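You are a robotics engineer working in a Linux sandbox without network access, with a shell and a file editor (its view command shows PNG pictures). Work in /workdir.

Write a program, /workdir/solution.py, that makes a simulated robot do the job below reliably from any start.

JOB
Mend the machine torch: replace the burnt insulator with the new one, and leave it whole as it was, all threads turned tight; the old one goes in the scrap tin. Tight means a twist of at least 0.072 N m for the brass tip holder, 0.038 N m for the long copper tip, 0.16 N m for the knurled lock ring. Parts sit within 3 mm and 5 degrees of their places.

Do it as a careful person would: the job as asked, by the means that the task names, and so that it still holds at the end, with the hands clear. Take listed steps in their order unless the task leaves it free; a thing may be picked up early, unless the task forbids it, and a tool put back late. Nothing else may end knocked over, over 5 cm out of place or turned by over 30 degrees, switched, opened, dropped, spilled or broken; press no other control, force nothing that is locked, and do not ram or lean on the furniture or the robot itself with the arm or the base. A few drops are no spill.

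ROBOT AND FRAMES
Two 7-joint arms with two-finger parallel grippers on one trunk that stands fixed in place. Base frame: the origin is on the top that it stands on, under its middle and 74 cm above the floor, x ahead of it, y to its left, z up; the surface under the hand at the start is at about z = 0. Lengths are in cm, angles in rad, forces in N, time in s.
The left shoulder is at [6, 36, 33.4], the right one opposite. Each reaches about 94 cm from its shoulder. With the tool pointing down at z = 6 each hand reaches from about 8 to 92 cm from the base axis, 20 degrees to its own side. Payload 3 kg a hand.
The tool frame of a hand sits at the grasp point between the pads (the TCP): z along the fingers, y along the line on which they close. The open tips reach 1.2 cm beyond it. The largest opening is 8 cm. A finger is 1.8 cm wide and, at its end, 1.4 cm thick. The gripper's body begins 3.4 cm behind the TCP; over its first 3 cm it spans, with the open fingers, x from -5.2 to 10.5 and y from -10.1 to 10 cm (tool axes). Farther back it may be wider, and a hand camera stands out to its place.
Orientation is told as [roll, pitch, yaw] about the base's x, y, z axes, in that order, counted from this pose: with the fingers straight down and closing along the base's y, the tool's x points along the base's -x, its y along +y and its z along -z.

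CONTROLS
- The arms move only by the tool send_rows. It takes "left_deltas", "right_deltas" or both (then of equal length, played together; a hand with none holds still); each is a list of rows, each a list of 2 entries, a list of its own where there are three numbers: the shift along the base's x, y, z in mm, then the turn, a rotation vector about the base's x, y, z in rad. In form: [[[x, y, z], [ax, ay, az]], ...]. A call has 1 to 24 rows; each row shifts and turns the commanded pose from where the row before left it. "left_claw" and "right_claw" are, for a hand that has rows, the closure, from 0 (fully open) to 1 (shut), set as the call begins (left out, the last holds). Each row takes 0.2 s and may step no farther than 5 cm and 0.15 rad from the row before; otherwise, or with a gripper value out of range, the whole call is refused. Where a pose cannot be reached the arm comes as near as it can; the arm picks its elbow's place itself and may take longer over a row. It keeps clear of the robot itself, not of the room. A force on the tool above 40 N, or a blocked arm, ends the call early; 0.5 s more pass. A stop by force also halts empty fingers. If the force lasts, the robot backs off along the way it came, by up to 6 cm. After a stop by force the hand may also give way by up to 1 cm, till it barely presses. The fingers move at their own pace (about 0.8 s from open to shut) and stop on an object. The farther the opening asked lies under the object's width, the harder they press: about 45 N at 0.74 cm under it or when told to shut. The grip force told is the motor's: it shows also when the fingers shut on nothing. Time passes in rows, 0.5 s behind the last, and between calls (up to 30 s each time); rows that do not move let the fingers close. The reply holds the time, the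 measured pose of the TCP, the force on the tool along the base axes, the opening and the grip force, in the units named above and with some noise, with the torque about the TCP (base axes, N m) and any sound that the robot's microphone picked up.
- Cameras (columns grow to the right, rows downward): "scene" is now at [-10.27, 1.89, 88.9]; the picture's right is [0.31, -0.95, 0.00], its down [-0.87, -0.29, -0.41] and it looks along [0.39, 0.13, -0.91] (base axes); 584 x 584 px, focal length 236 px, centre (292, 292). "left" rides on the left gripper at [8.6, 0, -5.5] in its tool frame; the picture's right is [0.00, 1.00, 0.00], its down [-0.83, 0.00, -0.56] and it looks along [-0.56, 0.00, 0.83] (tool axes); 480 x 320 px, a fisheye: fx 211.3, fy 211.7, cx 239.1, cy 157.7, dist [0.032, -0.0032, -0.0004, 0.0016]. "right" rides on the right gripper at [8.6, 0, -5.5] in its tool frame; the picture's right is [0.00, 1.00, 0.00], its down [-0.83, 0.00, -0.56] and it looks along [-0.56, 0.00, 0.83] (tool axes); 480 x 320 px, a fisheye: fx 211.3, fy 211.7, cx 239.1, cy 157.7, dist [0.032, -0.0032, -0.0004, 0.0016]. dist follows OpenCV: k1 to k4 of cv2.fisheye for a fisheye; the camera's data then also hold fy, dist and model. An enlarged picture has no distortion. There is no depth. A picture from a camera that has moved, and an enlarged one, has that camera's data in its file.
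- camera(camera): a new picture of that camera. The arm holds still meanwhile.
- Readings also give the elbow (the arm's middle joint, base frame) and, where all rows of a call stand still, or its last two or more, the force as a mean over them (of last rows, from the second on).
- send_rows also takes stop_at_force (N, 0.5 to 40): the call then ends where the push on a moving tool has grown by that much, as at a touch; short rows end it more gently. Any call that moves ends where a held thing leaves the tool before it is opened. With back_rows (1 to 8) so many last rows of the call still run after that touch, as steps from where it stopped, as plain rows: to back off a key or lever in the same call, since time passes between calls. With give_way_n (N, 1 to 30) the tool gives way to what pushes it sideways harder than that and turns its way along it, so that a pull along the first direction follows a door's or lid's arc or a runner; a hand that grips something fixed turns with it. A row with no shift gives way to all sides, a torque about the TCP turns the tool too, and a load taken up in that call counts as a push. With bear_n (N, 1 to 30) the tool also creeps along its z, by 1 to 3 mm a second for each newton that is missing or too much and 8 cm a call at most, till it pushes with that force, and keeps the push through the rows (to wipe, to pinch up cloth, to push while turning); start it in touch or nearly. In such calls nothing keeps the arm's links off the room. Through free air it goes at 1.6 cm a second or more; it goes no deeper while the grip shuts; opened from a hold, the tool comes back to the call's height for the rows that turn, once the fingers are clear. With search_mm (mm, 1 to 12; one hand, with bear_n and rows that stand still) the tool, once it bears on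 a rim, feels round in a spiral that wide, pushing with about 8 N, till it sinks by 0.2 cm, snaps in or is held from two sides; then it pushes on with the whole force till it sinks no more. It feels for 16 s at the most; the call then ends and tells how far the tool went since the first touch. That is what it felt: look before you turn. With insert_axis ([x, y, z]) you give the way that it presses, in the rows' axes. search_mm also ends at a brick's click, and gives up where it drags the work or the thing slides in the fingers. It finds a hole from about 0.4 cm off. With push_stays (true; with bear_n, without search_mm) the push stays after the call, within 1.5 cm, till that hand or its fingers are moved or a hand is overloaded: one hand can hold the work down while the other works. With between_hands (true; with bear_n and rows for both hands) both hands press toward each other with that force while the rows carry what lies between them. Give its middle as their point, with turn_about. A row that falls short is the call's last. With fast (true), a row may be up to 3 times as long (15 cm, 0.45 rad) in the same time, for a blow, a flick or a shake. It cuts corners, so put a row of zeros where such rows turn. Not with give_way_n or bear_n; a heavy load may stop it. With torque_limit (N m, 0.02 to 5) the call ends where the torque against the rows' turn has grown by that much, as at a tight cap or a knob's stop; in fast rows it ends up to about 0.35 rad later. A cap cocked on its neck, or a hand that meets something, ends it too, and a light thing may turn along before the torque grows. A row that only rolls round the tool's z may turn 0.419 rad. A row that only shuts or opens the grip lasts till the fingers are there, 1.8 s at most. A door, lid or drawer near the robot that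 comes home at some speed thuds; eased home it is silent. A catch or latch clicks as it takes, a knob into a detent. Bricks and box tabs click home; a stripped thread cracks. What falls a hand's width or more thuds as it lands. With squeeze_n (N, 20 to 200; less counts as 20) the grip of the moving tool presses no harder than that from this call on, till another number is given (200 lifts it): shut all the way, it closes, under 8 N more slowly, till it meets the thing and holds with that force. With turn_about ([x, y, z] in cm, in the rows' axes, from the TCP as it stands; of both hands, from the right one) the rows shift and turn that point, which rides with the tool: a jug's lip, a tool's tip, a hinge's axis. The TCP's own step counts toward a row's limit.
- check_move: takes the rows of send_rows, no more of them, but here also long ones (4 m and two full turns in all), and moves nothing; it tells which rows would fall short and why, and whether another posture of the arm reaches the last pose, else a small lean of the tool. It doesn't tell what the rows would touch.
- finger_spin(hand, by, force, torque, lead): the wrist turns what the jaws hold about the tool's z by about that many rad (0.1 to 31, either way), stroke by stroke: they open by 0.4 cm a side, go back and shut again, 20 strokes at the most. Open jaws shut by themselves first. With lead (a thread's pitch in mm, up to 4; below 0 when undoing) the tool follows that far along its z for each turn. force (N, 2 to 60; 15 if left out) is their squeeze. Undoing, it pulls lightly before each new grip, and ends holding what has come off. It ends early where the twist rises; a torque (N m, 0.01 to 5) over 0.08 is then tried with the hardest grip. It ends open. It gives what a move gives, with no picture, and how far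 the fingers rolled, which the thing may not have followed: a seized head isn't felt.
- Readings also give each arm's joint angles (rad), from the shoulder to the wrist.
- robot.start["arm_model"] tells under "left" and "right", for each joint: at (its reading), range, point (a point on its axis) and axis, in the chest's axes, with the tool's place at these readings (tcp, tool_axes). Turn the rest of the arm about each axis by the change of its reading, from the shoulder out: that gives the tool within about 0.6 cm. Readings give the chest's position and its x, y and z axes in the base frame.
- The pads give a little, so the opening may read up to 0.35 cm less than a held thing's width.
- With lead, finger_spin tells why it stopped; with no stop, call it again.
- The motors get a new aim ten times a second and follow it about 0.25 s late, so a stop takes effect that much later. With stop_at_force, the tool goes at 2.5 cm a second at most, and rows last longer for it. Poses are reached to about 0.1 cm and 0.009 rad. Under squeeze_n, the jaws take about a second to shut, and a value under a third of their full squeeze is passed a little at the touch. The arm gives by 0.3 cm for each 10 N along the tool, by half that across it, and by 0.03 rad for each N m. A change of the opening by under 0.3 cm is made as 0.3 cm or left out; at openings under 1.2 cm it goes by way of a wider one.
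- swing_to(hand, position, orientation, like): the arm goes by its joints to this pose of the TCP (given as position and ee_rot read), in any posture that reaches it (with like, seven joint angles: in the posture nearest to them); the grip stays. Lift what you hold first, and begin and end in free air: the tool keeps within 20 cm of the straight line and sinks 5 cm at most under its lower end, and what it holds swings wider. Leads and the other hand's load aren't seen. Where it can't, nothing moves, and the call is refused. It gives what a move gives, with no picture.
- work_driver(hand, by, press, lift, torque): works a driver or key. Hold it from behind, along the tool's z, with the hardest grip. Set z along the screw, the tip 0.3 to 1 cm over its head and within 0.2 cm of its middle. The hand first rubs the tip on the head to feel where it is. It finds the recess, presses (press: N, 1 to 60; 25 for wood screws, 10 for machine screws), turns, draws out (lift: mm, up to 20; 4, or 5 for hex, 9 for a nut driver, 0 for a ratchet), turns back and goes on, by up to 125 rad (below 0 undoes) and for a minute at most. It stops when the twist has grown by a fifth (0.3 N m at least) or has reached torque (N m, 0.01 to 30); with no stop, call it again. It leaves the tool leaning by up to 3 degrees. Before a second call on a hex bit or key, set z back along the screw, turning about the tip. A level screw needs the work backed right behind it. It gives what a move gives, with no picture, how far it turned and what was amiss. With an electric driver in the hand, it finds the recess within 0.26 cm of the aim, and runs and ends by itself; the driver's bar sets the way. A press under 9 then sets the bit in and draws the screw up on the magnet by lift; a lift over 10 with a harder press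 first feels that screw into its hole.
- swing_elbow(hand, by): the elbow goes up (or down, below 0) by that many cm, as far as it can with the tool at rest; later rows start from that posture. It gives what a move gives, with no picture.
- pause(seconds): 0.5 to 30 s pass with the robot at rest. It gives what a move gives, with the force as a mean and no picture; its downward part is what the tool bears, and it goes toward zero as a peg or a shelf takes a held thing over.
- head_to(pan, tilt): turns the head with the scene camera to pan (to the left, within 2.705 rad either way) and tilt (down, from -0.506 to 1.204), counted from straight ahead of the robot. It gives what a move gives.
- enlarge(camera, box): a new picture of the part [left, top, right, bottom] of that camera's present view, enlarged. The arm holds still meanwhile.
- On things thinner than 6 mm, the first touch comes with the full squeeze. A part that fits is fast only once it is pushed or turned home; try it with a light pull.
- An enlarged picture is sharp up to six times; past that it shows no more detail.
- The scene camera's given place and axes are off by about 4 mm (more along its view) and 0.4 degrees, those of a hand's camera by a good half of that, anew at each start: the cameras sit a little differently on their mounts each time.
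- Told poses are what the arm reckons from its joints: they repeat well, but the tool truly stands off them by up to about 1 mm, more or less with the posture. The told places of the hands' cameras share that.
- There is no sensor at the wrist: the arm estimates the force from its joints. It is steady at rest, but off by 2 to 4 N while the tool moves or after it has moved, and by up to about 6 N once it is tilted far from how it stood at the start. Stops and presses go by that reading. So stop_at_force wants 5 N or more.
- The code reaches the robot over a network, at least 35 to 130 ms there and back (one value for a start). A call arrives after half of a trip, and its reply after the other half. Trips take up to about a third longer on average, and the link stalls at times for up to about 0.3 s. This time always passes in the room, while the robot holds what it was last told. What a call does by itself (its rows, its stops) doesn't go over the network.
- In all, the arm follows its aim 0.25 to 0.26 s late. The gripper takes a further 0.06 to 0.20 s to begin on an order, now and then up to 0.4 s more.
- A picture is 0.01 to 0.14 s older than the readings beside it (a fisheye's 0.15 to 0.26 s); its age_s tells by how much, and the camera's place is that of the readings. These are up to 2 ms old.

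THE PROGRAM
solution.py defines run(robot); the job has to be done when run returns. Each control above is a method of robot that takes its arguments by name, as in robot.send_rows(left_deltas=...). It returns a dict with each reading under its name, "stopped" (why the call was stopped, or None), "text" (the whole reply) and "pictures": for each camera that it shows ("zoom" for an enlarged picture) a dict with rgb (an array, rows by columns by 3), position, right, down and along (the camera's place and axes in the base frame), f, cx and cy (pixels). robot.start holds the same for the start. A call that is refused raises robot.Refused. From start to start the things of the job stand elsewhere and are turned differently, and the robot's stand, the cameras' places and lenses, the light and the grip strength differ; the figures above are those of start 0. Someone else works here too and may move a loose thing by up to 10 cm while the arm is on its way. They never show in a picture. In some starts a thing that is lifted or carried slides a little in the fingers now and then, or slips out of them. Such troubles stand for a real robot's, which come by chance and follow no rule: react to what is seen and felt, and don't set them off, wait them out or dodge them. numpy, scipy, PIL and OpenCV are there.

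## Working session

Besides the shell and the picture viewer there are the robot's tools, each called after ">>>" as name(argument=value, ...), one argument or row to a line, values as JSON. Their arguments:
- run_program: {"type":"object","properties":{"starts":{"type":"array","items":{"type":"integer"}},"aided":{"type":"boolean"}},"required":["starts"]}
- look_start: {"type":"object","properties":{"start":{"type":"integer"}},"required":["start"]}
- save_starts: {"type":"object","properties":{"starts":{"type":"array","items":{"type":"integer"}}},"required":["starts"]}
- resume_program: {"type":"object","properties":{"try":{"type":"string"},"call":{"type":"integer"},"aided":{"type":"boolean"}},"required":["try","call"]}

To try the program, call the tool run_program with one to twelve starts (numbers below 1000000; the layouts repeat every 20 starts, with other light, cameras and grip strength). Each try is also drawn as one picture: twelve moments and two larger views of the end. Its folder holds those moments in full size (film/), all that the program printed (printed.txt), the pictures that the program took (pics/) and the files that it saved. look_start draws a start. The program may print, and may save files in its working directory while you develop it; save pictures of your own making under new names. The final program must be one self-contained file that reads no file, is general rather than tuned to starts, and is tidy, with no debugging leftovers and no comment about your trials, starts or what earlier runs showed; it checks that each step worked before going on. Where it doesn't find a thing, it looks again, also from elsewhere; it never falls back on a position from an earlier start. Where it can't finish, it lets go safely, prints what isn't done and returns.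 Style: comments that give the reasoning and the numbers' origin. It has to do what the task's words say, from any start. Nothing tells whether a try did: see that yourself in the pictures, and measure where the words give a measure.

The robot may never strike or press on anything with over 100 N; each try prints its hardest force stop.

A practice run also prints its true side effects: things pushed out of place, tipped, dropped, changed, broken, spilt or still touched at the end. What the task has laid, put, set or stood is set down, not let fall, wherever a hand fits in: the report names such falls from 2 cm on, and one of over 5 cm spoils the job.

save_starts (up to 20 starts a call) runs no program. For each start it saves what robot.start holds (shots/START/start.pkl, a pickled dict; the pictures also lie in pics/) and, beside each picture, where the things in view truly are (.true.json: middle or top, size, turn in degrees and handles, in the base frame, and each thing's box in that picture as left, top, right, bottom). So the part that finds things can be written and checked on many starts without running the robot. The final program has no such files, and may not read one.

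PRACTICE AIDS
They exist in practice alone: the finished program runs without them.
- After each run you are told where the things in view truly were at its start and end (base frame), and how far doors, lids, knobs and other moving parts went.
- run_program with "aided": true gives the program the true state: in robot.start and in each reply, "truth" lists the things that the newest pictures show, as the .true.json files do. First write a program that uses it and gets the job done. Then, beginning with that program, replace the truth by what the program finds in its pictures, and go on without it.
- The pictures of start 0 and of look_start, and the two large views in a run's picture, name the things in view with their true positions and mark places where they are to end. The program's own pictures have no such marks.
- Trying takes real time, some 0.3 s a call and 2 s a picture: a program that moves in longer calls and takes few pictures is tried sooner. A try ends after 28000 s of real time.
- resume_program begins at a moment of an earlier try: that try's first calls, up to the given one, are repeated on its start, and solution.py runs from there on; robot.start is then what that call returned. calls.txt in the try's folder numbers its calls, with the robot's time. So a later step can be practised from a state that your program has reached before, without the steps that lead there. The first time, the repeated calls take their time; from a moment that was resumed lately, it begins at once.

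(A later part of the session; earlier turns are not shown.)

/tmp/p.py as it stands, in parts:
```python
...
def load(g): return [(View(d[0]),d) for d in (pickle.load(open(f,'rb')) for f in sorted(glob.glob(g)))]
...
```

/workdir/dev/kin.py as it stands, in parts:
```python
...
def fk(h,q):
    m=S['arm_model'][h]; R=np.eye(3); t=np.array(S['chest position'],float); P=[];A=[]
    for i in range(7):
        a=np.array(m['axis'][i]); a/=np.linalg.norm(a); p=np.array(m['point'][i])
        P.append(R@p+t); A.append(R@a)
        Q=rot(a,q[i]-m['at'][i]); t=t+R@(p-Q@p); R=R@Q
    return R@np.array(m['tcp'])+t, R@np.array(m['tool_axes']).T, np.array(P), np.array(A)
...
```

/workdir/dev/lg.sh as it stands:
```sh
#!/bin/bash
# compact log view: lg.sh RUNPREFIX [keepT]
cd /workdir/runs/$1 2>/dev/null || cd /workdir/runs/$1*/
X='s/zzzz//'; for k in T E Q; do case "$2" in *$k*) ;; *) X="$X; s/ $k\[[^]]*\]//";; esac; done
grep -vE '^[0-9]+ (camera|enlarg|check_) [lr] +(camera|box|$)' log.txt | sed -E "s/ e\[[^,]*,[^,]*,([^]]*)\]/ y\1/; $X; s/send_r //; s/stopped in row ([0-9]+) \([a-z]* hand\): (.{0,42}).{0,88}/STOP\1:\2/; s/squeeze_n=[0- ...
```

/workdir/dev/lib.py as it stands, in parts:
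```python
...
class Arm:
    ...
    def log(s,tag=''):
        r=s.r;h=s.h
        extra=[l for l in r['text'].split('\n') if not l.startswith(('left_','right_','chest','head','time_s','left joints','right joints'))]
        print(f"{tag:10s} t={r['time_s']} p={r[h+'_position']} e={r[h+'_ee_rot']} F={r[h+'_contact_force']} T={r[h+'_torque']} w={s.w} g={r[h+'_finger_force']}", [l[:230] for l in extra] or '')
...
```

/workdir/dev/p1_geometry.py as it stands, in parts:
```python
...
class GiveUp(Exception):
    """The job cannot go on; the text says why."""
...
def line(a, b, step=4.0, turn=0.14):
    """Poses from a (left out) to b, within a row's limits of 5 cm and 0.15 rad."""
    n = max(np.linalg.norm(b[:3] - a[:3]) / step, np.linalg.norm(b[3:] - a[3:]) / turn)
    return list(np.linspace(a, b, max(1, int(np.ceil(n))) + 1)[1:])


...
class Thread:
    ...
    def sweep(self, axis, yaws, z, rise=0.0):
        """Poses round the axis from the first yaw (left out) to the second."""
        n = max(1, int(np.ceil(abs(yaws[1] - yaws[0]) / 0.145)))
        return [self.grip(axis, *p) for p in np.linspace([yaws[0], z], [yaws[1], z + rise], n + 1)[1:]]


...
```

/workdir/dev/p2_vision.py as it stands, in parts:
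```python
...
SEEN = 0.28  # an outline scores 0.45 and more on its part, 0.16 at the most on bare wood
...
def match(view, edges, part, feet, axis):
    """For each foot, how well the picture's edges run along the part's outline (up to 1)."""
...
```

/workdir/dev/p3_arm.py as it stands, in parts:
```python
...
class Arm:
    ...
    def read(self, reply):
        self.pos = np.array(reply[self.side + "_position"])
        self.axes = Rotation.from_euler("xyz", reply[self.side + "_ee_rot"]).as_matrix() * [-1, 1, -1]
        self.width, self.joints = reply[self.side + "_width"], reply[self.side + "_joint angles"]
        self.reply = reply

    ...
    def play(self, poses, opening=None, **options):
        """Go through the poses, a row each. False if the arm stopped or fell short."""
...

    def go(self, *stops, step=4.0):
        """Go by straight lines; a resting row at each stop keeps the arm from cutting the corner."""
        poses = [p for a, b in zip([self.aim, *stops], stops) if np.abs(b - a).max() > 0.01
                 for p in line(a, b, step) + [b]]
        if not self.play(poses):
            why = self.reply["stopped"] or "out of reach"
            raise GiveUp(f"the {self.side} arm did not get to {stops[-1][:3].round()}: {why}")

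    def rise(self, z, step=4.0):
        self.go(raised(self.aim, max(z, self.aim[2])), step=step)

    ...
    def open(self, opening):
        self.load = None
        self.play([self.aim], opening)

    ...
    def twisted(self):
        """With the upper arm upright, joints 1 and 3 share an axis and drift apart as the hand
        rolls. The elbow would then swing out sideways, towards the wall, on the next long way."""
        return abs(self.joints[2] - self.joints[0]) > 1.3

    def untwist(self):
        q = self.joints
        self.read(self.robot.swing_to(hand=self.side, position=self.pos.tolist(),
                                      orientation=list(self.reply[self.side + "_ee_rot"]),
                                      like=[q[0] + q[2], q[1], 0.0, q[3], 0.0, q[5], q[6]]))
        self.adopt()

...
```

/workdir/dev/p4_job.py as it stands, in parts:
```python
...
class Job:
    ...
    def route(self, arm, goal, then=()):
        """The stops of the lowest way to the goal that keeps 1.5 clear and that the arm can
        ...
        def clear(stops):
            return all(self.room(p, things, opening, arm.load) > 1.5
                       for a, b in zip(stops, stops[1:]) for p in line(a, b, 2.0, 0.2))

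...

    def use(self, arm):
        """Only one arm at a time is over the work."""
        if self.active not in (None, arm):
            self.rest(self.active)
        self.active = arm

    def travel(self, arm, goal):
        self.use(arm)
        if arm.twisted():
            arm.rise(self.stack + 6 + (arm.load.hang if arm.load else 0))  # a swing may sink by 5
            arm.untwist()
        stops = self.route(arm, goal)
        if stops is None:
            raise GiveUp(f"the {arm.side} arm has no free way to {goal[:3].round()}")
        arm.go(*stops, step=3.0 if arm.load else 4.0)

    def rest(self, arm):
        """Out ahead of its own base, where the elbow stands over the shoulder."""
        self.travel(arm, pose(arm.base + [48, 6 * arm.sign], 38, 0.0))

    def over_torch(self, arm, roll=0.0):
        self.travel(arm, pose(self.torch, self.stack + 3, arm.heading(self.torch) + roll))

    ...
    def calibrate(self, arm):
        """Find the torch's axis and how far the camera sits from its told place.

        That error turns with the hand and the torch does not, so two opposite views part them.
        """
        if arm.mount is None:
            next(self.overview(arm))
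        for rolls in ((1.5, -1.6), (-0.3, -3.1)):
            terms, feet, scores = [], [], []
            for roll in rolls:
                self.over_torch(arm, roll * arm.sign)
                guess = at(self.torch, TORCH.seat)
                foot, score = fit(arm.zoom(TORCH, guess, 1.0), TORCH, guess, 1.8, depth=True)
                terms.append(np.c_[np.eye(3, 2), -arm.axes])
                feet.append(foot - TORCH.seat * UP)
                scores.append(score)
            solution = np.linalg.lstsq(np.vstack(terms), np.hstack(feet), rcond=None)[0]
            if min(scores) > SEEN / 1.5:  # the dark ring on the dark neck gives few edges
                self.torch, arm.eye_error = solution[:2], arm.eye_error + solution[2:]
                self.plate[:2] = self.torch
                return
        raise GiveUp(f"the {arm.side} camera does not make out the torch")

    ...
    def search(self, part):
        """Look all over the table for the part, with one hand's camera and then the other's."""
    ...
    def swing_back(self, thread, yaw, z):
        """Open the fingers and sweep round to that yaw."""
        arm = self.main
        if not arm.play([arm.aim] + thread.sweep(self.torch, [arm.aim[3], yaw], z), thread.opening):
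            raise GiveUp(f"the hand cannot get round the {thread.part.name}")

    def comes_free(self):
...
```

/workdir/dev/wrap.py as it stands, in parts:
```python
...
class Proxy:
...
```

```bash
            raise GiveUp(f"the hand cannot get round the {thread.part.name}")

    def comes_free(self):
        """Pull by 0.3, which is 10 N: a free part lets the hand rise by that, a thread by half at most."""
        arm = self.main
        held, before = arm.aim, arm.pos[2]
        arm.play([raised(held, held[2] + 0.3)] * 2)
        free = arm.pos[2] - before > 0.17
        arm.play([held])
        return free

    def undo(self, thread):
        """Unscrew the part until it comes free, and keep hold of it. Returns the strokes' ends."""
        arm = self.main
        self.levels[thread] = self.level(thread.part)
        ends = self.engage(thread, thread.tight)
        stroke = (ends[1] - ends[0]) / TURN
        for turns in np.arange(0, thread.turns + 3, stroke):
            z = min(thread.tight + turns * thread.lead, thread.loose)
            self.swing_back(thread, ends[0], z)
            arm.shut(30)  # the jaws then pass 0.4 N m on the holder and 0.8 on the ring
            arm.play(thread.sweep(self.torch, ends, z, stroke * thread.lead))
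            if turns + stroke > thread.turns - 0.6 and self.comes_free():
                return ends
        raise GiveUp(f"the {thread.part.name} does not come undone")

    def tighten(self, thread, ends, turns):
        """Screw the part home; turns of it are done.

        The jaws serve as a torque wrench. At 20 N they ride up the corners of the holder's
        hexagon at 0.25 N m and those of the ring's knurl at 0.55, over three times what is asked
        and half of what the threads stand. So the last turn goes row by row until they open.
        """
        arm = self.main
        stroke = (ends[1] - ends[0]) / TURN
        for turns in np.arange(turns, thread.turns + 3, stroke):
            z = max(thread.loose - turns * thread.lead, thread.tight + 0.05)
            self.swing_back(thread, ends[1], z)
            arm.shut(20)
            # Aiming 0.1 low presses the part with 3 N, so that its thread takes.
            poses = thread.sweep(self.torch, ends[::-1], z - 0.1, -stroke * thread.lead * (turns < thread.turns))
            quick = int(np.clip((thread.turns - 0.7 - turns) / stroke, 0, 1) * len(poses))
            arm.play(poses[:quick])
            narrowest = arm.width
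            for p in poses[quick:]:
                if not arm.play([p]):
                    break
                narrowest = min(narrowest, arm.width)
                if arm.width > narrowest + 0.07:  # half the way from a flat to a corner of the knurl
                    return arm.open(thread.opening)
        raise GiveUp(f"the {thread.part.name} does not come tight")

    def check_home(self, thread):
        """A jammed thread feels tight too, but leaves its part higher than it was."""
        was, now = self.levels[thread], self.level(thread.part)
        if now is None or was is not None and now > was + 0.3:
            raise GiveUp(f"the {thread.part.name} is tight but not seen to be home")

    def tighten_tip(self):
        """The tip was never undone; a short turn with the pads slipping on it makes sure of it."""
        arm = self.main
        self.over_torch(arm)
        arm.lower(TIP_GRIP, 10, 2.4)
        arm.shut(20)
        if not 0.7 < arm.width < 1.1:
            raise GiveUp("the tip is not in its holder")
        arm.play(line(arm.aim, arm.aim - [0, 0, 0, 0.4, 0], turn=0.05))
        arm.open(2.4)
        arm.rise(self.stack + 3)

    # ---- the steps

    def ring_off(self):
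        self.disengage(RING_THREAD, self.undo(RING_THREAD))

    def holder_off(self):
        self.undo(HOLDER_THREAD)
        self.main.load = HOLDER
        self.insist(self.take_off, HOLDER)

    def holder_on(self):
        self.insist(self.put_on, HOLDER)
        ends = self.stroke_ends(HOLDER_THREAD)
        self.tighten(HOLDER_THREAD, ends, (ends[1] - ends[0]) / TURN)
        self.main.rise(self.stack + 3)
        self.check_home(HOLDER_THREAD)

    def ring_on(self):
        ends = self.engage(RING_THREAD, RING_THREAD.loose)
        self.tighten(RING_THREAD, ends, 0.0)
        self.disengage(RING_THREAD, ends)
        self.check_home(RING_THREAD)

    def steps(self):
        return [("find the things", self.survey),
                ("undo the lock ring", self.ring_off),
                ("take off the nozzle", lambda: self.insist(self.take_off, NOZZLE)),
                ("take off the tip holder", self.holder_off),
                ("take off the gas diffuser", lambda: self.insist(self.take_off, DIFFUSER)),
                ("scrap the burnt insulator", lambda: self.insist(self.scrap, OLD)),
                ("fit the new insulator", lambda: self.insist(self.put_on, NEW)),
                ("fit the gas diffuser", lambda: self.insist(self.put_on, DIFFUSER)),
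                ("screw on the tip holder", self.holder_on),
                ("tighten the tip", self.tighten_tip),
                ("fit the nozzle", lambda: self.insist(self.put_on, NOZZLE)),
                ("screw on the lock ring", self.ring_on),
                ("clear the hands", lambda: self.rest(self.main))]

    def let_go(self):
        """Put down what is held, open the fingers and draw the hand up."""
        arm = self.active
        actions = [lambda: arm.load and self.park(arm, arm), lambda: arm.open(max(arm.width + 1.2, arm.opening)),
                   lambda: arm.rise(self.stack + 4, step=2.0), lambda: self.rest(arm)]
        for action in actions:
            try:
                action()
            except (GiveUp, Lost, self.robot.Refused):
                continue


def run(robot):
    job = Job(robot)
    steps = job.steps()
    for k, (_, step) in enumerate(steps):
        try:
            step()
        except (GiveUp, robot.Refused) as why:
            job.let_go()
            print(f"Stopped, as {why}. Not done: {', '.join(name for name, _ in steps[k:])}.")
            return
    print("The torch is mended and tight, and the burnt insulator is in the tin.")
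E
sed -i '/if False else None/d' dev/p4_job.py
cat > dev/trailer.py <<'E'


# ======== DEV ONLY
import sys, pickle, time; sys.path.insert(0, '/workdir/dev')
from wrap import Proxy
import hooks
_run = run
def run(robot):
    robot = Proxy(robot)
    hooks.install(globals(), robot)
    _run(robot)
E
cat > dev/hooks.py <<'E'
import pickle, time, numpy as np, functools
def install(G, robot):
    Job, Arm = G['Job'], G['Arm']
    def short(v):
        if isinstance(v,(G['Part'],)): return v.name.split()[0]
        if isinstance(v,G['Thread']): return v.part.name
        if isinstance(v,Arm): return v.side[0]
        if isinstance(v,G['View']): return 'V'
        if isinstance(v,np.ndarray): return str(v.round(2).tolist()).replace(' ','') if v.size<7 else 'A'
        if isinstance(v,(list,tuple)): return '('+','.join(short(x) for x in v)+')' if len(v)<5 else 'L'
        if isinstance(v,(float,np.floating)): return f'{v:.2f}'
        if callable(v): return v.__name__
        return str(v)
    def trace(owner,name,get,put,pre=False,skip=1):
        f=get(owner,name)
        @functools.wraps(f)
        def g(*a,**k):
            if pre: robot.note('>>',name,*[short(x) for x in a[skip:]])
            try: r=f(*a,**k)
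            except Exception as e:
                robot.note('!!',name,type(e).__name__,e); raise
            if not pre: robot.note(name,*[short(x) for x in a[skip:]],'->',short(r))
            return r
        put(owner,name,g)
    for n in 'survey calibrate feel_axis search pick lift_off set_down park insist put_on undo tighten tighten_tip let_go engage'.split():
        if hasattr(Job,n): trace(Job,n,getattr,setattr,True)
    for n in 'grip_yaws level comes_free stroke_ends'.split(): trace(Job,n,getattr,setattr)
    trace(Arm,'untwist',getattr,setattr,True); trace(Arm,'lower',getattr,setattr)
    for n in ('fit','locate'): trace(G,n,dict.get,dict.__setitem__)
    view=Arm.view
    def v(self,picture):
        pickle.dump((picture,self.pos,self.axes,self.width,dict(robot.truth),self.eye_error,self.wood),open(f'v{robot.n:03d}.pkl','wb'))
        return view(self,picture)
    Arm.view=v
    fa=Job.feel_axis
    def f(self):
        t=self.torch.copy(); fa(self); robot.note('AXIS',t.round(2),self.torch.round(2),[a.eye_error.round(2) for a in self.arms])
    Job.feel_axis=f
    try:
        import tweak; tweak.install(G,robot)
    except ImportError: pass
E
cat > dev/build.sh <<'E'
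#!/bin/bash
cd /workdir; python - "$1" <<'P'
import sys
parts=[open(f'dev/{n}.py').read().strip('\n') for n in ('p1_geometry','p2_vision','p3_arm','p4_job')]
s='\n\n\n'.join(parts)+'\n'
if sys.argv[1]=='dev': s+=open('dev/trailer.py').read()
open('solution.py','w').write(s); compile(s,'solution.py','exec')
P
E
chmod +x dev/build.sh; dev/build.sh dev; wc solution.py; python -m pyflakes solution.py 2>&1 | head
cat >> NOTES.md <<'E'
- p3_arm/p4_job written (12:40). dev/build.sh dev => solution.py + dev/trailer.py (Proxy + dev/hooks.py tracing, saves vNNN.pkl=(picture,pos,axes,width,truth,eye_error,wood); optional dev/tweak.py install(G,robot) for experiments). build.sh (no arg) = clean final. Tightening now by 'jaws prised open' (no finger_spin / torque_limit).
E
```

```text
 1164  6793 53713 solution.py
python3.13: No module named pyflakes
```

>>> run_program(
  starts=[0,4],
  aided=true,
)

```text
start 0: the program ran to its end; ended at 946 s after 476 calls; force stops 0; side effects: none; picture: runs/024_start0/film.png
truly, at the start (base frame, cm): long copper nozzle middle [32.0, -2.0, 9.8], turned -90.0 degrees; knurled lock ring middle [32.0, -2.0, 5.4], turned -90.0 degrees; scrap tin top [37.6, 26.0, 0.4], turned -59.0 degrees; torch leaflet middle [52.7, -10.3, 13.3], turned -73.0 degrees; mug middle [66.0, 46.0, 4.8], turned 50.0 degrees; scrap tin middle [37.6, 26.0, 1.5], turned -59.0 degrees
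truly, at the end (base frame, cm): long copper nozzle middle [32.0, -2.0, 9.8], turned -135.0 degrees; knurled lock ring middle [32.0, -2.0, 5.4], turned -97.0 degrees; burnt insulator middle [37.5, 25.9, 0.9], turned -34.0 degrees; scrap tin top [37.6, 26.0, 0.4], turned -59.0 degrees; mug middle [66.0, 46.0, 4.8], turned 50.0 degrees; torch leaflet middle [52.7, -10.3, 13.3], turned -73.0 degrees; scrap tin middle [37.6, 26.0, 1.5], turned -59.0 degrees
The torch is mended and tight, and the burnt insulator is in the tin.

start 4: the program ran to its end; ended at 950 s after 464 calls; force stops 0; side effects: none; picture: runs/024_start4/film.png
truly, at the start (base frame, cm): new insulator middle [16.3, 5.0, 0.5], turned 64.0 degrees; long copper nozzle middle [32.0, 8.0, 9.8], turned -90.0 degrees; long copper tip middle [32.0, 8.0, 12.5], turned -90.0 degrees; knurled lock ring middle [32.0, 8.0, 5.4], turned -90.0 degrees; scrap tin top [26.5, 26.5, 0.4], turned -70.0 degrees; torch leaflet middle [55.2, 3.8, 13.3], turned -93.0 degrees; mug middle [66.0, 56.0, 4.8], turned 50.0 degrees; scrap tin middle [26.5, 26.5, 1.5], turned -70.0 degrees
truly, at the end (base frame, cm): new insulator middle [32.0, 8.0, 7.5], turned -121.0 degrees; long copper nozzle middle [32.0, 8.0, 9.8], turned -134.0 degrees; long copper tip middle [32.0, 8.0, 12.5], turned 67.0 degrees; knurled lock ring middle [32.0, 8.0, 5.4], turned -117.0 degrees; burnt insulator middle [26.5, 26.6, 0.9], turned -94.0 degrees; scrap tin top [26.5, 26.5, 0.4], turned -70.0 degrees; mug middle [66.0, 56.0, 4.8], turned 50.0 degrees
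The torch is mended and tight, and the burnt insulator is in the tin.
```

```bash
cd /workdir && grep -E '^#' runs/024_start0/log.txt | cut -c1-150 | grep -v 'comes_free -> False' | head -120
```

```text
# >> survey
# locate is_white A A A -> ([43.35,-12.78,-1.29],0.74)
# locate is_blue A A A -> ([31.75,-1.82,-0.01],0.80)
# locate is_red A A A -> ([37.75,26.4,2.11],0.83)
# >> search new
# fit new [19.6,-12.8,0.0] 1.60 -> ([19.86,-12.7,0.0],0.90)
# >> calibrate r
# fit torch [31.75,-1.82,4.55] 1.80 -> ([31.91,-1.66,5.16],0.76)
# fit torch [31.75,-1.82,4.55] 1.80 -> ([31.99,-2.17,4.96],0.81)
# >> calibrate l
# fit torch [31.95,-1.92,4.55] 1.80 -> ([31.91,-2.11,4.65],0.74)
# fit torch [31.95,-1.92,4.55] 1.80 -> ([32.1,-1.94,4.54],0.78)
# >> feel_axis
# lower 11.65 12 4.25 -> -0.02
# AXIS [32.01 -2.03] [31.96 -2.04] [array([-0.13,  0.02,  0.04]), array([-0.17, -0.19,  0.51])]
# >> undo lock ring
# >> untwist
# level lock -> 4.63
# >> engage lock ring 5.40
# stroke_ends lock ring -> [-3.47,-1.55]
# lower 5.59 15 4.90 -> 0.05
# comes_free -> True
# >> insist take_off nozzle
# >> lift_off nozzle
# lower 11.30 10 4.25 -> 0.04
# >> park l l
# grip_yaws l nozzle [34.0,-16.0,0.0] -> (-1.15,0.42)
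# >> set_down l [34.0,-16.0,0.0] -0.37
# lower 5.60 6 -> 0.36
# >> undo tip holder
# level tip -> 9.69
# >> engage tip holder 11.10
# stroke_ends tip holder -> [-3.91,0.28]
# lower 11.10 15 2.90 -> -0.01
# comes_free -> True
# >> insist take_off tip
# >> lift_off tip
# >> park l l
# grip_yaws l tip [18.0,-1.0,0.0] -> (-3.95,-2.38)
# >> set_down l [18.0,-1.0,0.0] -3.17
# lower 1.20 6 -> 0.27
# >> insist take_off gas
# >> lift_off gas
# >> untwist
# lower 9.45 10 3.50 -> -0.03
# >> park l l
# grip_yaws l gas [14.0,-8.0,0.0] -> (-4.48,-2.91)
# >> set_down l [14.0,-8.0,0.0] -3.69
# lower 1.15 6 -> 0.28
# >> insist scrap burnt
# grip_yaws l burnt [37.75,26.4,0.4] -> (0.02)
# >> lift_off burnt
# lower 8.40 10 3.50 -> -0.02
# grip_yaws l burnt [37.75,26.4,0.4] -> (0.02)
# locate is_red A A A -> ([37.58,25.9,2.17],0.60)
# >> set_down l [37.58,25.9,0.4] 0.02
# lower 1.50 6 -> 0.26
# locate is_red A A A -> ([37.5,25.82,2.17],0.60)
# fit burnt [37.58,25.9,0.4] 2.00 -> ([37.58,25.92,0.4],0.75)
# >> insist put_on new
# >> put_on new
# grip_yaws l new [19.86,-12.7,0.0] True -> (-2.02,-0.45)
# >> pick l new (-2.02,-0.45)
# fit new [19.86,-12.7,0.0] 1.50 -> ([19.98,-12.63,0.0],0.66)
# lower 1.40 8 3.50 -> -0.02
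# >> untwist
# lower 8.30 14 -> 0.12
# level new -> 7.05
# >> insist put_on gas
# >> put_on gas
# grip_yaws l gas [14.0,-8.0,0.0] True -> (-4.48,-2.91)
# >> pick l gas (-4.48,-2.91)
# fit gas [14.0,-8.0,0.0] 1.50 -> ([14.12,-8.14,0.0],0.73)
# lower 1.45 8 3.50 -> 0.06
# >> untwist
# lower 9.35 14 -> 0.09
# >> untwist
# level gas -> 8.14
# >> insist put_on tip
# >> put_on tip
# grip_yaws l tip [18.0,-1.0,0.0] True -> (-3.95,-2.38)
# >> pick l tip (-3.95,-2.38)
# >> untwist
# fit tip [18.0,-1.0,0.0] 1.50 -> ([18.04,-0.98,0.0],0.55)
# lower 1.50 8 3.35 -> 0.04
# stroke_ends tip holder -> [-3.91,0.28]
# >> untwist
# lower 11.55 14 -> 0.09
# stroke_ends tip holder -> [-3.91,0.28]
# >> tighten tip holder [-3.91,0.28] 0.67
# level tip -> 9.57
# >> tighten_tip
# lower 13.25 10 2.40 -> -0.03
# >> insist put_on nozzle
# >> put_on nozzle
# grip_yaws l nozzle [34.0,-16.0,0.0] True -> (-1.15,0.42)
# >> pick l nozzle (-1.15,0.42)
# fit nozzle [34.0,-16.0,0.0] 1.50 -> ([33.98,-16.1,0.0],0.78)
# lower 5.90 8 4.25 -> -0.09
# lower 11.20 14 -> 0.03
# level nozzle -> 5.39
# >> engage lock ring 6.30
# stroke_ends lock ring -> [-3.47,-1.55]
# lower 6.49 15 4.90 -> -0.10
# >> tighten lock ring [-3.47,-1.55] 0.00
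# >> untwist
# level lock -> 4.63
```

View /workdir/runs/024_start4/film.png

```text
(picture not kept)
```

```bash
cd /workdir && cat > dev/q.py <<'E'
import re,sys
# elbow/joint summary per stage
for run in sys.argv[1:]:
    st='';R=[]
    def flush():
        if R:
            import numpy as np
            A=np.array(R); print(f'{st[:34]:34s} n{len(R):3d} Ey[{A[:,1].min():.0f},{A[:,1].max():.0f}] Ex[{A[:,0].min():.0f},{A[:,0].max():.0f}] Ez{A[:,2].min():.0f} tw[{(A[:,5]-A[:,3]).min():.1f},{(A[:,5]-A[:,3]).max():.1f}] end',A[-1,3:].tolist())
        R.clear()
    for l in open(f'/workdir/runs/{run}/log.txt'):
        if re.match(r'# >> (undo|insist|tighten |survey|untwist|engage)',l): flush(); st=l[5:].strip()
        m=re.search(r'E\[([^]]*)\] Q\[([^]]*)\]',l)
        if m: R.append([float(v) for v in (m[1]+','+m[2]).split(',')])
    flush()
E
python dev/q.py 024_start4; dev/lg.sh 024_start4 T | awk '/>> tighten lock/,0' | sed -E 's/ p\[[^,]*,[^,]*,([^]]*)\]/ z\1/; s/ F\[[^]]*\]//' | tail -32 | head -26 | cut -c1-100
```

```text
survey                             n 19 Ey[-40,36] Ex[-10,19] Ez61 tw[-0.7,1.1] end [0.4, 0.2, 0.7, 2.3, -0.2, 0.7, -0.7]
undo lock ring                     n  1 Ey[-27,-27] Ex[15,15] Ez63 tw[0.1,0.1] end [0.5, 0.2, 0.6, 2.3, -0.1, 0.7, 0.1]
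engage lock ring 5.40              n 65 Ey[-27,-12] Ex[13,25] Ez47 tw[-0.7,-0.2] end [0.7, 0.1, 0.3, 2.3, -0.1, 0.7, 0.0]
insist take_off nozzle             n  8 Ey[-30,-23] Ex[10,19] Ez61 tw[-0.5,-0.4] end [0.6, 0.1, 0.2, 2.6, -0.1, 0.4, -0.9]
undo tip holder                    n  1 Ey[-26,-26] Ex[13,13] Ez64 tw[-0.4,-0.4] end [0.7, 0.1, 0.3, 2.4, -0.1, 0.7, 0.1]
engage tip holder 11.10            n 40 Ey[-28,-23] Ex[13,24] Ez59 tw[-0.6,0.8] end [0.1, 0.4, 0.9, 2.3, -0.6, 0.6, -2.5]
insist take_off tip                n  5 Ey[-29,-15] Ex[0,21] Ez58 tw[1.0,3.6] end [-0.8, -0.3, 2.2, 2.7, 0.9, 0.3, -2.4]
insist take_off gas                n  1 Ey[-30,-30] Ex[-5,-5] Ez64 tw[0.9,0.9] end [0.2, -0.4, 1.1, 2.8, 0.7, 0.7, -2.2]
untwist                            n 11 Ey[-34,-15] Ex[5,16] Ez57 tw[-1.0,-0.7] end [1.1, 0.5, 0.2, 2.4, -0.2, 0.3, 0.1]
insist scrap burnt                 n 12 Ey[-24,-11] Ex[15,20] Ez49 tw[-0.8,-0.5] end [0.9, 0.7, 0.4, 1.8, -0.4, 0.7, 0.6]
insist put_on new                  n 17 Ey[-27,-19] Ex[16,25] Ez56 tw[-0.2,0.6] end [0.4, 0.3, 0.7, 2.3, -0.3, 0.6, 0.2]
insist put_on gas                  n 17 Ey[-27,-17] Ex[19,24] Ez54 tw[-0.4,0.6] end [0.2, 0.3, 0.8, 2.3, -0.4, 0.6, 0.3]
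insist put_on tip                  n 18 Ey[-31,-23] Ex[17,26] Ez58 tw[-0.4,1.3] end [0.7, 0.3, 0.3, 2.4, -0.2, 0.5, 1.4]
tighten tip holder [-0.21,3.98] 0. n 51 Ey[-30,-23] Ex[15,26] Ez58 tw[-0.4,1.3] end [0.4, 0.2, 0.7, 2.3, -0.2, 0.7, 0.5]
insist put_on nozzle               n 17 Ey[-32,-13] Ex[-4,24] Ez55 tw[0.1,2.9] end [-0.7, -0.6, 1.7, 2.3, 0.8, 1.0, -0.5]
untwist                            n  2 Ey[-27,-25] Ex[12,12] Ez64 tw[-1.0,-1.0] end [1.0, 0.1, 0.0, 2.4, -0.0, 0.7, 0.0]
engage lock ring 6.30              n  3 Ey[-14,-10] Ex[16,18] Ez49 tw[-1.1,-1.1] end [1.1, 0.8, 0.0, 1.6, -0.3, 1.6, -0.2]
tighten lock ring [1.44,3.54] 0.00 n 99 Ey[-41,-10] Ex[7,18] Ez49 tw[-1.6,-1.1] end [0.5, -0.3, -0.6, 2.2, -0.2, 1.2, 0.0]
433 r t912.3 z5.66 y-2.887 T[-0.22,0.39,-0.03] w3.85 g18.1 ring[32.0,8.0,5.4] y-2 t0
434 r t913.1 z5.66 y-3.023 T[-0.11,0.28,-0.04] w3.85 g17.6 ring[32.0,8.0,5.4] y-10 t0
435 r t913.9 z5.69 y3.117 T[0.04,0.19,-0.01] w3.85 g17.2 ring[32.0,8.0,5.4] y-18 t0
436 r t914.7 z5.68 y2.974 T[0.01,0.19,0.02] w3.85 g17.0 ring[32.0,8.0,5.4] y-26 t0
437 r t915.5 z5.68 y2.836 T[-0.02,0.2,-0.04] w3.85 g17.7 ring[32.0,8.0,5.4] y-34 t0
438 r t916.3 z5.64 y2.693 T[-0.09,0.08,-0.09] w3.85 g17.6 ring[32.0,8.0,5.4] y-42 t0
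439 r t917.1 z5.64 y2.554 T[0.02,0.12,-0.12] w3.85 g17.8 ring[32.0,8.0,5.4] y-50 t0
440 r t918.0 z5.63 y2.407 T[0.04,0.04,-0.13] w3.85 g17.5 ring[32.0,8.0,5.4] y-58 t0
441 r t918.8 z5.63 y2.269 T[-0.18,-0.13,-0.15] w3.85 g17.6 ring[32.0,8.0,5.4] y-66 t0
442 r t919.6 z5.65 y2.131 T[-0.03,-0.03,-0.08] w3.85 g17.9 ring[32.0,8.0,5.4] y-74 t0
443 r t920.4 z5.64 y1.99 T[0.01,-0.3,-0.13] w3.87 g17.7 ring[32.0,8.0,5.4] y-82 t0
444 r t921.2 z5.64 y1.855 T[-0.12,-0.4,-0.03] w3.85 g17.8 ring[32.0,8.0,5.4] y-90 t0
445 r t922.0 z5.65 y1.714 T[-0.25,-0.23,0.0] w3.85 g17.6 ring[32.0,8.0,5.4] y-98 t0
446 r t922.8 z5.65 y1.574 T[-0.34,-0.25,0.0] w3.85 g17.3 ring[32.0,8.0,5.4] y-106 t0
447 r t923.6 z5.65 y1.442 T[-0.18,-0.41,0.43] w3.85 g17.5 ring[32.0,8.0,5.4] y-113 t0
448 r t928.1 z5.71 y-2.744 T[-0.27,0.28,-0.02] w4.86 g0.1 
449 r t929.3 z5.69 y-2.744 T[-0.15,0.31,0.06] w3.8 g17.7 
450 r t930.2 z5.68 y-2.869 T[-0.18,0.3,0.53] w3.83 g19.2 ring[32.0,8.0,5.4] y-117 t0
451 r t931.9 z5.67 y-3.014 T[-0.21,0.27,0.38] w3.85 g17.1 
452 r t932.7 z5.65 y3.124 T[-0.07,0.33,0.02] w3.82 g15.1 
453 r t934.0 z5.63 y2.984 T[-0.31,0.39,0.47] w3.71 g17.7 
454 r t935.4 z5.62 y2.854 T[-0.06,0.22,0.46] w3.82 g17.7 
455 r t936.9 z5.62 y2.855 T[-0.09,0.12,0.03] w4.91 g0.2 
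456 r t937.7 z5.62 y2.855 T[-0.09,0.13,0.03] w4.91 g0.0 
457 r t940.5 z6.51 y1.443 T[-0.07,-0.34,0.03] w4.91 g0.0 
458 r t942.3 z18.62 y1.445 T[-0.22,-0.37,-0.09] w4.91 g0.1 
```

```bash
cd /workdir && cat > /tmp/u.py <<'E'
import sys,re; sys.path.insert(0,'/workdir/dev')
from kin import *
for run in ('024_start0','024_start4'):
    prev=None
    for l in open(f'/workdir/runs/{run}/log.txt'):
        m=re.search(r'^\d+ (\w+) (\w) t([\d.]+).*E\[([^]]*)\] Q\[([^]]*)\]',l)
        if not m: continue
        q=np.array([float(v) for v in m[5].split(',')]); h={'l':'left','r':'right'}[m[2]]
        if m[1]=='swing_':
            P=np.array([fk(h,prev+(q-prev)*s)[0] for s in np.linspace(0,1,21)]); D=P-np.linspace(P[0],P[-1],21)
            print(run,prev,q,'dev',D[np.linalg.norm(D,axis=1).argmax()].round(1),P[0].round())
        prev=q
import json
c=json.load(open('/workdir/start0/pics/000_scene.json'))
for uv in ((500,245),(500,460),(236,180)):
    d=np.array(c['along'])+np.array(c['right'])*(uv[0]-c['cx'])/c['f']+np.array(c['down'])*(uv[1]-c['cy'])/c['f']
    print((np.array(c['position'])-d*c['position'][2]/d[2]).round())
E
python /tmp/u.py; python dev/q.py 024_start0
```

```text
024_start0 [-0.9  0.2  1.8  2.5 -0.3  0.7 -0.6] [ 0.9 -0.1  0.1  2.5  0.   0.7 -0.8] dev [-0.4  1.6 -4.7] [34. -1. 20.]
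024_start0 [ 1.3 -0.2 -0.   2.8 -0.   0.5 -1.9] [ 1.3 -0.2 -0.   2.8 -0.   0.5 -1.9] dev [0. 0. 0.] [16. -1. 17.]
024_start0 [ 1.8  0.1 -0.5  2.4  0.1  0.7  0.8] [ 1.4  0.1 -0.1  2.4  0.   0.7  0.8] dev [ 0.   0.  -0.1] [ 19. -11.  18.]
024_start0 [ 1.4 -0.1 -0.   2.6 -0.   0.6 -1.5] [ 1.4 -0.1 -0.   2.5 -0.   0.7 -1.5] dev [ 0. -0. -0.] [14. -8. 20.]
024_start0 [ 1.2  0.  -0.2  2.5  0.   0.6 -0. ] [ 1.2  0.  -0.2  2.5  0.   0.6 -0. ] dev [0. 0. 0.] [32. -4. 19.]
024_start0 [ 1.2  0.  -0.2  2.5  0.   0.6 -0. ] [ 1.2  0.  -0.2  2.5  0.   0.6 -0. ] dev [0. 0. 0.] [32. -4. 19.]
024_start0 [ 1.9 -0.3 -0.6  2.7 -0.3  0.7 -0.9] [ 1.2 -0.2  0.   2.7 -0.   0.6 -1.1] dev [ 0.1 -0.2  0.6] [16. -3. 21.]
024_start0 [ 1.5 -0.1 -0.5  2.5 -0.1  0.7  0. ] [ 1.  -0.1 -0.1  2.5 -0.   0.7  0. ] dev [ 0.  -0.1  0.1] [31. -3. 22.]
024_start4 [ 0.2 -0.4  1.1  2.8  0.7  0.7 -2.2] [ 1.  -0.2  0.2  2.8  0.1  0.5 -1.8] dev [0.  0.5 1.6] [19. -3. 16.]
024_start4 [-0.7 -0.6  1.7  2.3  0.8  1.  -0.5] [ 1.   0.1  0.   2.3  0.   0.7 -0. ] dev [-1.1  1.8 13.4] [31.  7. 19.]
[ 79. -68.   0.]
[ -7. -65.   0.]
[80. 63.  0.]
survey                             n 18 Ey[-38,37] Ex[-9,21] Ez62 tw[-0.1,2.0] end [-0.5, 0.1, 1.5, 2.5, -0.2, 0.6, -0.7]
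undo lock ring                     n  1 Ey[34,34] Ex[15,15] Ez65 tw[2.7,2.7] end [-0.9, 0.2, 1.8, 2.5, -0.3, 0.7, -0.6]
untwist                            n  2 Ey[29,31] Ex[9,11] Ez65 tw[-0.8,-0.7] end [0.8, 0.0, 0.1, 2.5, 0.0, 0.6, 0.0]
engage lock ring 5.40              n 73 Ey[12,30] Ex[10,19] Ez53 tw[-1.5,-1.0] end [1.1, -0.0, -0.1, 2.5, 0.0, 0.6, -0.0]
insist take_off nozzle             n  8 Ey[14,34] Ex[8,16] Ez56 tw[-1.3,-1.2] end [1.1, 0.5, -0.1, 2.1, 0.1, 0.6, 0.7]
undo tip holder                    n  1 Ey[29,29] Ex[11,11] Ez65 tw[-1.0,-1.0] end [1.0, 0.0, -0.0, 2.5, 0.0, 0.6, -0.0]
engage tip holder 11.10            n 34 Ey[25,30] Ex[10,16] Ez63 tw[-1.1,0.1] end [1.0, 0.2, 0.0, 2.5, -0.0, 0.4, 1.3]
insist take_off tip                n  6 Ey[18,33] Ex[7,12] Ez60 tw[-1.4,-1.0] end [1.3, 0.2, -0.1, 2.7, 0.0, 0.2, -1.9]
insist take_off gas                n  1 Ey[33,33] Ex[7,7] Ez66 tw[-1.3,-1.3] end [1.3, -0.2, -0.0, 2.8, -0.0, 0.5, -1.9]
untwist                            n 12 Ey[16,33] Ex[7,14] Ez58 tw[-1.3,-0.9] end [1.2, 0.4, 0.1, 2.5, -0.2, 0.2, -2.1]
insist scrap burnt                 n 11 Ey[22,32] Ex[12,22] Ez61 tw[-1.2,-0.5] end [0.8, 0.1, -0.4, 2.9, 0.2, 0.2, 0.2]
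insist put_on new                  n  9 Ey[12,24] Ex[6,12] Ez56 tw[-2.3,-1.3] end [1.8, 0.1, -0.5, 2.4, 0.1, 0.7, 0.8]
untwist                            n  8 Ey[22,26] Ex[9,14] Ez62 tw[-1.5,-1.2] end [1.1, 0.1, -0.1, 2.5, 0.0, 0.5, -0.0]
insist put_on gas                  n 10 Ey[15,30] Ex[7,13] Ez58 tw[-1.4,-0.7] end [1.4, -0.1, -0.0, 2.6, -0.0, 0.6, -1.5]
untwist                            n  7 Ey[23,30] Ex[7,13] Ez62 tw[-1.4,-1.3] end [1.2, 0.0, -0.2, 2.5, 0.0, 0.6, -0.0]
untwist                            n  2 Ey[26,28] Ex[11,12] Ez64 tw[-1.4,-1.4] end [1.2, 0.1, -0.2, 2.5, 0.0, 0.5, -0.0]
insist put_on tip                  n  1 Ey[28,28] Ex[11,11] Ez65 tw[-1.4,-1.4] end [1.2, 0.0, -0.2, 2.5, 0.0, 0.6, -0.0]
untwist                            n 11 Ey[16,37] Ex[6,12] Ez60 tw[-2.5,-1.1] end [1.9, -0.3, -0.6, 2.7, -0.3, 0.7, -0.9]
untwist                            n 10 Ey[25,35] Ex[6,17] Ez63 tw[-1.2,0.3] end [0.3, 0.2, 0.6, 2.5, -0.3, 0.5, -2.8]
tighten tip holder [-3.91,0.28] 0. n 53 Ey[25,29] Ex[11,18] Ez63 tw[-0.8,0.5] end [0.6, 0.0, 0.3, 2.5, -0.0, 0.6, -0.4]
insist put_on nozzle               n 17 Ey[14,34] Ex[8,21] Ez55 tw[-1.3,-0.5] end [1.1, 0.0, -0.1, 2.5, 0.0, 0.6, -0.0]
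engage lock ring 6.30              n  3 Ey[12,17] Ex[14,16] Ez53 tw[-1.3,-1.3] end [1.2, 0.7, -0.1, 1.9, -0.3, 1.4, -0.3]
tighten lock ring [-3.47,-1.55] 0. n 99 Ey[10,31] Ex[6,16] Ez52 tw[-2.4,-1.3] end [1.5, -0.1, -0.5, 2.5, -0.1, 0.7, 0.0]
untwist                            n  3 Ey[29,40] Ex[7,11] Ez65 tw[-1.1,-0.9] end [0.4, -0.3, -0.5, 2.2, -0.1, 1.2, -0.0]
```

```bash
cd /workdir && cat > solution.py <<'E'
import sys; sys.path.insert(0,'/workdir/dev')
import numpy as np
from wrap import Proxy
def run(robot):
    robot=Proxy(robot,273)
    r=robot.start
    def show(t,r): print(t,np.round(r['right_position']).tolist(),np.round(r['right_elbow']).tolist(),np.round(r['right_joint angles'],1).tolist(),r['time_s'])
    for p,n,yaw in (([32,8,38],5,1.04),([54,-42,38],14,0)):
        d=(np.array(p)-r['right_position'])*10/n; a=(yaw-r['right_ee_rot'][2])/n
        for k in range(0,n,2):
            r=robot.send_rows(right_deltas=[[d.tolist(),[0,0,a]]]*min(2,n-k)); show('move',r)
            if r['right_elbow'][1]<-46:
                r=robot.swing_elbow(hand='right',by=30); show('ELBOW',r)
E
```

```text
(no output)
```

>>> resume_program(
  try="019_start4",
  call=273,
)

```text
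start 4: the program ran to its end; ended at 725 s after 14 calls; force stops 0; side effects: none; picture: runs/025_start4/film.png
truly, at the start (base frame, cm): new insulator middle [16.3, 5.0, 0.5], turned 64.0 degrees; long copper nozzle middle [32.0, 8.0, 9.8], turned -90.0 degrees; long copper tip middle [32.0, 8.0, 12.5], turned -90.0 degrees; knurled lock ring middle [32.0, 8.0, 5.4], turned -90.0 degrees; scrap tin top [26.5, 26.5, 0.4], turned -70.0 degrees; torch leaflet middle [55.2, 3.8, 13.3], turned -93.0 degrees; mug middle [66.0, 56.0, 4.8], turned 50.0 degrees; scrap tin middle [26.5, 26.5, 1.5], turned -70.0 degrees
truly, at the end (base frame, cm): long copper nozzle middle [32.0, 8.0, 9.8], turned -170.0 degrees; knurled lock ring middle [32.0, 8.0, 5.4], turned -58.0 degrees; burnt insulator middle [26.5, 26.5, 0.9], turned -97.0 degrees; scrap tin top [26.5, 26.5, 0.4], turned -70.0 degrees; mug middle [66.0, 56.0, 4.8], turned 50.0 degrees; scrap tin middle [26.5, 26.5, 1.5], turned -70.0 degrees
move [32.0, 8.0, 26.0] [11.0, -30.0, 65.0] [-1.0, 0.0, 2.0, 2.3, -0.1, 0.9, 0.0] 710.3
move [32.0, 8.0, 34.0] [13.0, -35.0, 65.0] [-1.0, 0.2, 2.1, 2.2, -0.2, 1.1, 0.2] 711.5
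move [32.0, 8.0, 38.0] [14.0, -36.0, 65.0] [-1.1, 0.3, 2.2, 2.1, -0.2, 1.2, 0.2] 712.3
move [35.0, 1.0, 38.0] [15.0, -42.0, 64.0] [-1.2, 0.4, 2.2, 2.2, -0.4, 1.2, 0.3] 713.3
move [38.0, -6.0, 38.0] [15.0, -48.0, 63.0] [-1.4, 0.6, 2.3, 2.3, -0.5, 1.3, 0.4] 714.3
ELBOW [38.0, -6.0, 38.0] [8.0, -43.0, 65.0] [-1.8, 0.4, 2.6, 2.3, -0.2, 1.2, 0.2] 715.8
move [41.0, -13.0, 38.0] [8.0, -47.0, 64.0] [-1.8, 0.5, 2.5, 2.4, -0.3, 1.2, 0.3] 716.8
ELBOW [42.0, -13.0, 38.0] [7.0, -46.0, 64.0] [-1.9, 0.5, 2.6, 2.4, -0.3, 1.2, 0.2] 717.8
move [45.0, -20.0, 38.0] [6.0, -49.0, 64.0] [-2.0, 0.6, 2.5, 2.4, -0.4, 1.3, 0.2] 719.0
ELBOW [45.0, -20.0, 38.0] [3.0, -43.0, 65.0] [-2.4, 0.5, 2.8, 2.4, -0.2, 1.2, 0.1] 720.3
move [48.0, -28.0, 38.0] [4.0, -48.0, 64.0] [-2.2, 0.5, 2.5, 2.4, -0.3, 1.2, 0.2] 721.3
ELBOW [48.0, -28.0, 38.0] [2.0, -41.0, 65.0] [-2.6, 0.4, 2.8, 2.4, -0.1, 1.2, 0.0] 722.7
move [51.0, -35.0, 38.0] [4.0, -44.0, 65.0] [-2.4, 0.4, 2.5, 2.3, -0.3, 1.2, 0.1] 723.7
move [54.0, -42.0, 38.0] [7.0, -45.0, 65.0] [-2.3, 0.4, 2.3, 2.2, -0.3, 1.2, 0.1] 724.9
```

```bash
cd /workdir && python - <<'E'
s=open('dev/p3_arm.py').read()
a=s.index('    def go(self'); b=s.index('    def rise(')
s=s[:a]+'''    def path(self, stops, step):
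        """Straight lines through the stops; a resting row at each keeps the arm from cutting it."""
        return [p for a, b in zip([self.aim, *stops], stops) if np.abs(b - a).max() > 0.01
                for p in line(a, b, step) + [b]]

    def follow(self, poses, opening=None):
        if not self.play(poses, opening):
            why = self.reply["stopped"] or "out of reach"
            raise GiveUp(f"the {self.side} arm did not get to {poses[-1][:3].round()} ({why})")

    def go(self, goal, step=4.0):
        self.follow(self.path([goal], step))

'''+s[b:]
s=s.replace("return abs(self.joints[2] - self.joints[0]) > 1.3","return abs(self.joints[2]) > 1.1")
open('dev/p3_arm.py','w').write(s)
s=open('dev/p4_job.py').read()
a=s.index('    def use(self'); b=s.index('    def rest(')
s=s[:a]+'''    def use(self, arm):
        """Make the arm ready to travel. Only one arm at a time is over the work."""
        if self.active not in (None, arm):
            self.rest(self.active)
        self.active = arm
        if arm.twisted():
            arm.rise(self.stack + 8 + (arm.load.hang if arm.load else 0))  # a swing may sink by 5
            arm.untwist()

    def travel(self, arm, goal, swings=2):
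        """Go to the goal, a dozen rows at a time: too few for a twisted elbow to get far out."""
        self.use(arm)
        stops = self.route(arm, goal)
        if stops is None:
            raise GiveUp(f"the {arm.side} arm has no free way to {goal[:3].round()}")
        poses = arm.path(stops, 3.0 if arm.load else 4.0)
        for k in range(0, len(poses), 12):
            if k and swings and arm.twisted():
                return self.travel(arm, goal, swings - 1)
            arm.follow(poses[k:k + 12])

'''+s[b:]
s=s.replace('''        if not arm.play([arm.aim] + thread.sweep(self.torch, [arm.aim[3], yaw], z), thread.opening):
            raise GiveUp(f"the hand cannot get round the {thread.part.name}")
''','''        arm.follow([arm.aim] + thread.sweep(self.torch, [arm.aim[3], yaw], z), thread.opening)
''')
s=s.replace("if min(scores) > SEEN / 1.5:  # the dark ring on the dark neck gives few edges","if min(scores) > SEEN:")
open('dev/p4_job.py','w').write(s)
E
dev/build.sh dev
cat > dev/sum.py <<'E'
import re,sys,glob,numpy as np
# one-line health summary per run + anomalies
for run in sorted(glob.glob(f'/workdir/runs/{sys.argv[1]}*'),key=lambda s:int(s.split('start')[1])):
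    L=open(run+'/log.txt').read().split('\n'); odd=[]; ey=[]; ax=''; ins=[]; lv=[]; fits=[]; tr={}; last=''; picks=[]; loc=[]
    for i,l in enumerate(L):
        for m in re.finditer(r'(\w+)\[([-\d.]+),([-\d.]+),([-\d.]+)\] y(-?\d+) t(\d+)',l): tr[m[1]]=[float(v) for v in m.groups()[1:]]
        m=re.search(r'^\d+ \w+ r .*E\[([^]]*)\]',l)
        if m: ey.append(float(m[1].split(',')[1]))
        if l.startswith('# AXIS') and not ax and 'noz' in tr:
            v=re.findall(r'\[([^]]*)\]',l); ax=str((10*(np.array(v[1].split(),float)-tr['noz'][:2])).round(1))
        m=re.match(r'# lower [\d.]+ 14 -> (.*)',l)
        if m: ins.append(m[1])
        m=re.match(r'# level \w+ -> (.*)',l)
        if m: lv.append(m[1][:4])
        m=re.match(r'# fit .*,([\d.]+)\)$',l)
        if m: fits.append(float(m[1]))
        m=re.match(r'# locate .*,([\d.]+)\)$',l)
        if m: loc.append(float(m[1]))
        if l.startswith('# !!') and l.split()[3:]!=last: odd.append(f'L{i} '+l[5:110]); last=l.split()[3:]
        if not l.startswith('#'):
            last=''
            if 'check_' not in l and re.search('out of reach|leant|blocked|thud|crack|left the tool|40 N|slid|sound',l): odd.append(l.split()[0]+' '+re.sub(r'^.*Q\[[^]]*\] *','',l)[:130])
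    cnt=lambda k:sum(l.startswith('# >> '+k) for l in L)
    print(run.split('/')[-1],'axis',ax,'Ey',min(ey),'ins',' '.join(ins),'lv',' '.join(lv),'fit',min(fits or [0]),'loc',min(loc or [0]),'picks',cnt('pick'),'srch',cnt('search'),'untw',cnt('untwist'))
    for o in odd[:8]: print('    ',o)
E
python dev/sum.py 024
```

```text
024_start0 axis  Ey -38.0 ins 0.12 0.09 0.09 0.03 lv 4.63 9.69 7.05 8.14 9.57 5.39 4.63 fit 0.55 loc 0.6 picks 4 srch 1 untw 8
024_start4 axis [0.4 1. ] Ey -41.0 ins 0.08 0.23 0.05 0.09 lv 4.75 9.57 7.08 8.02 9.63 5.39 4.60 fit 0.58 loc 0.6 picks 4 srch 1 untw 2
```

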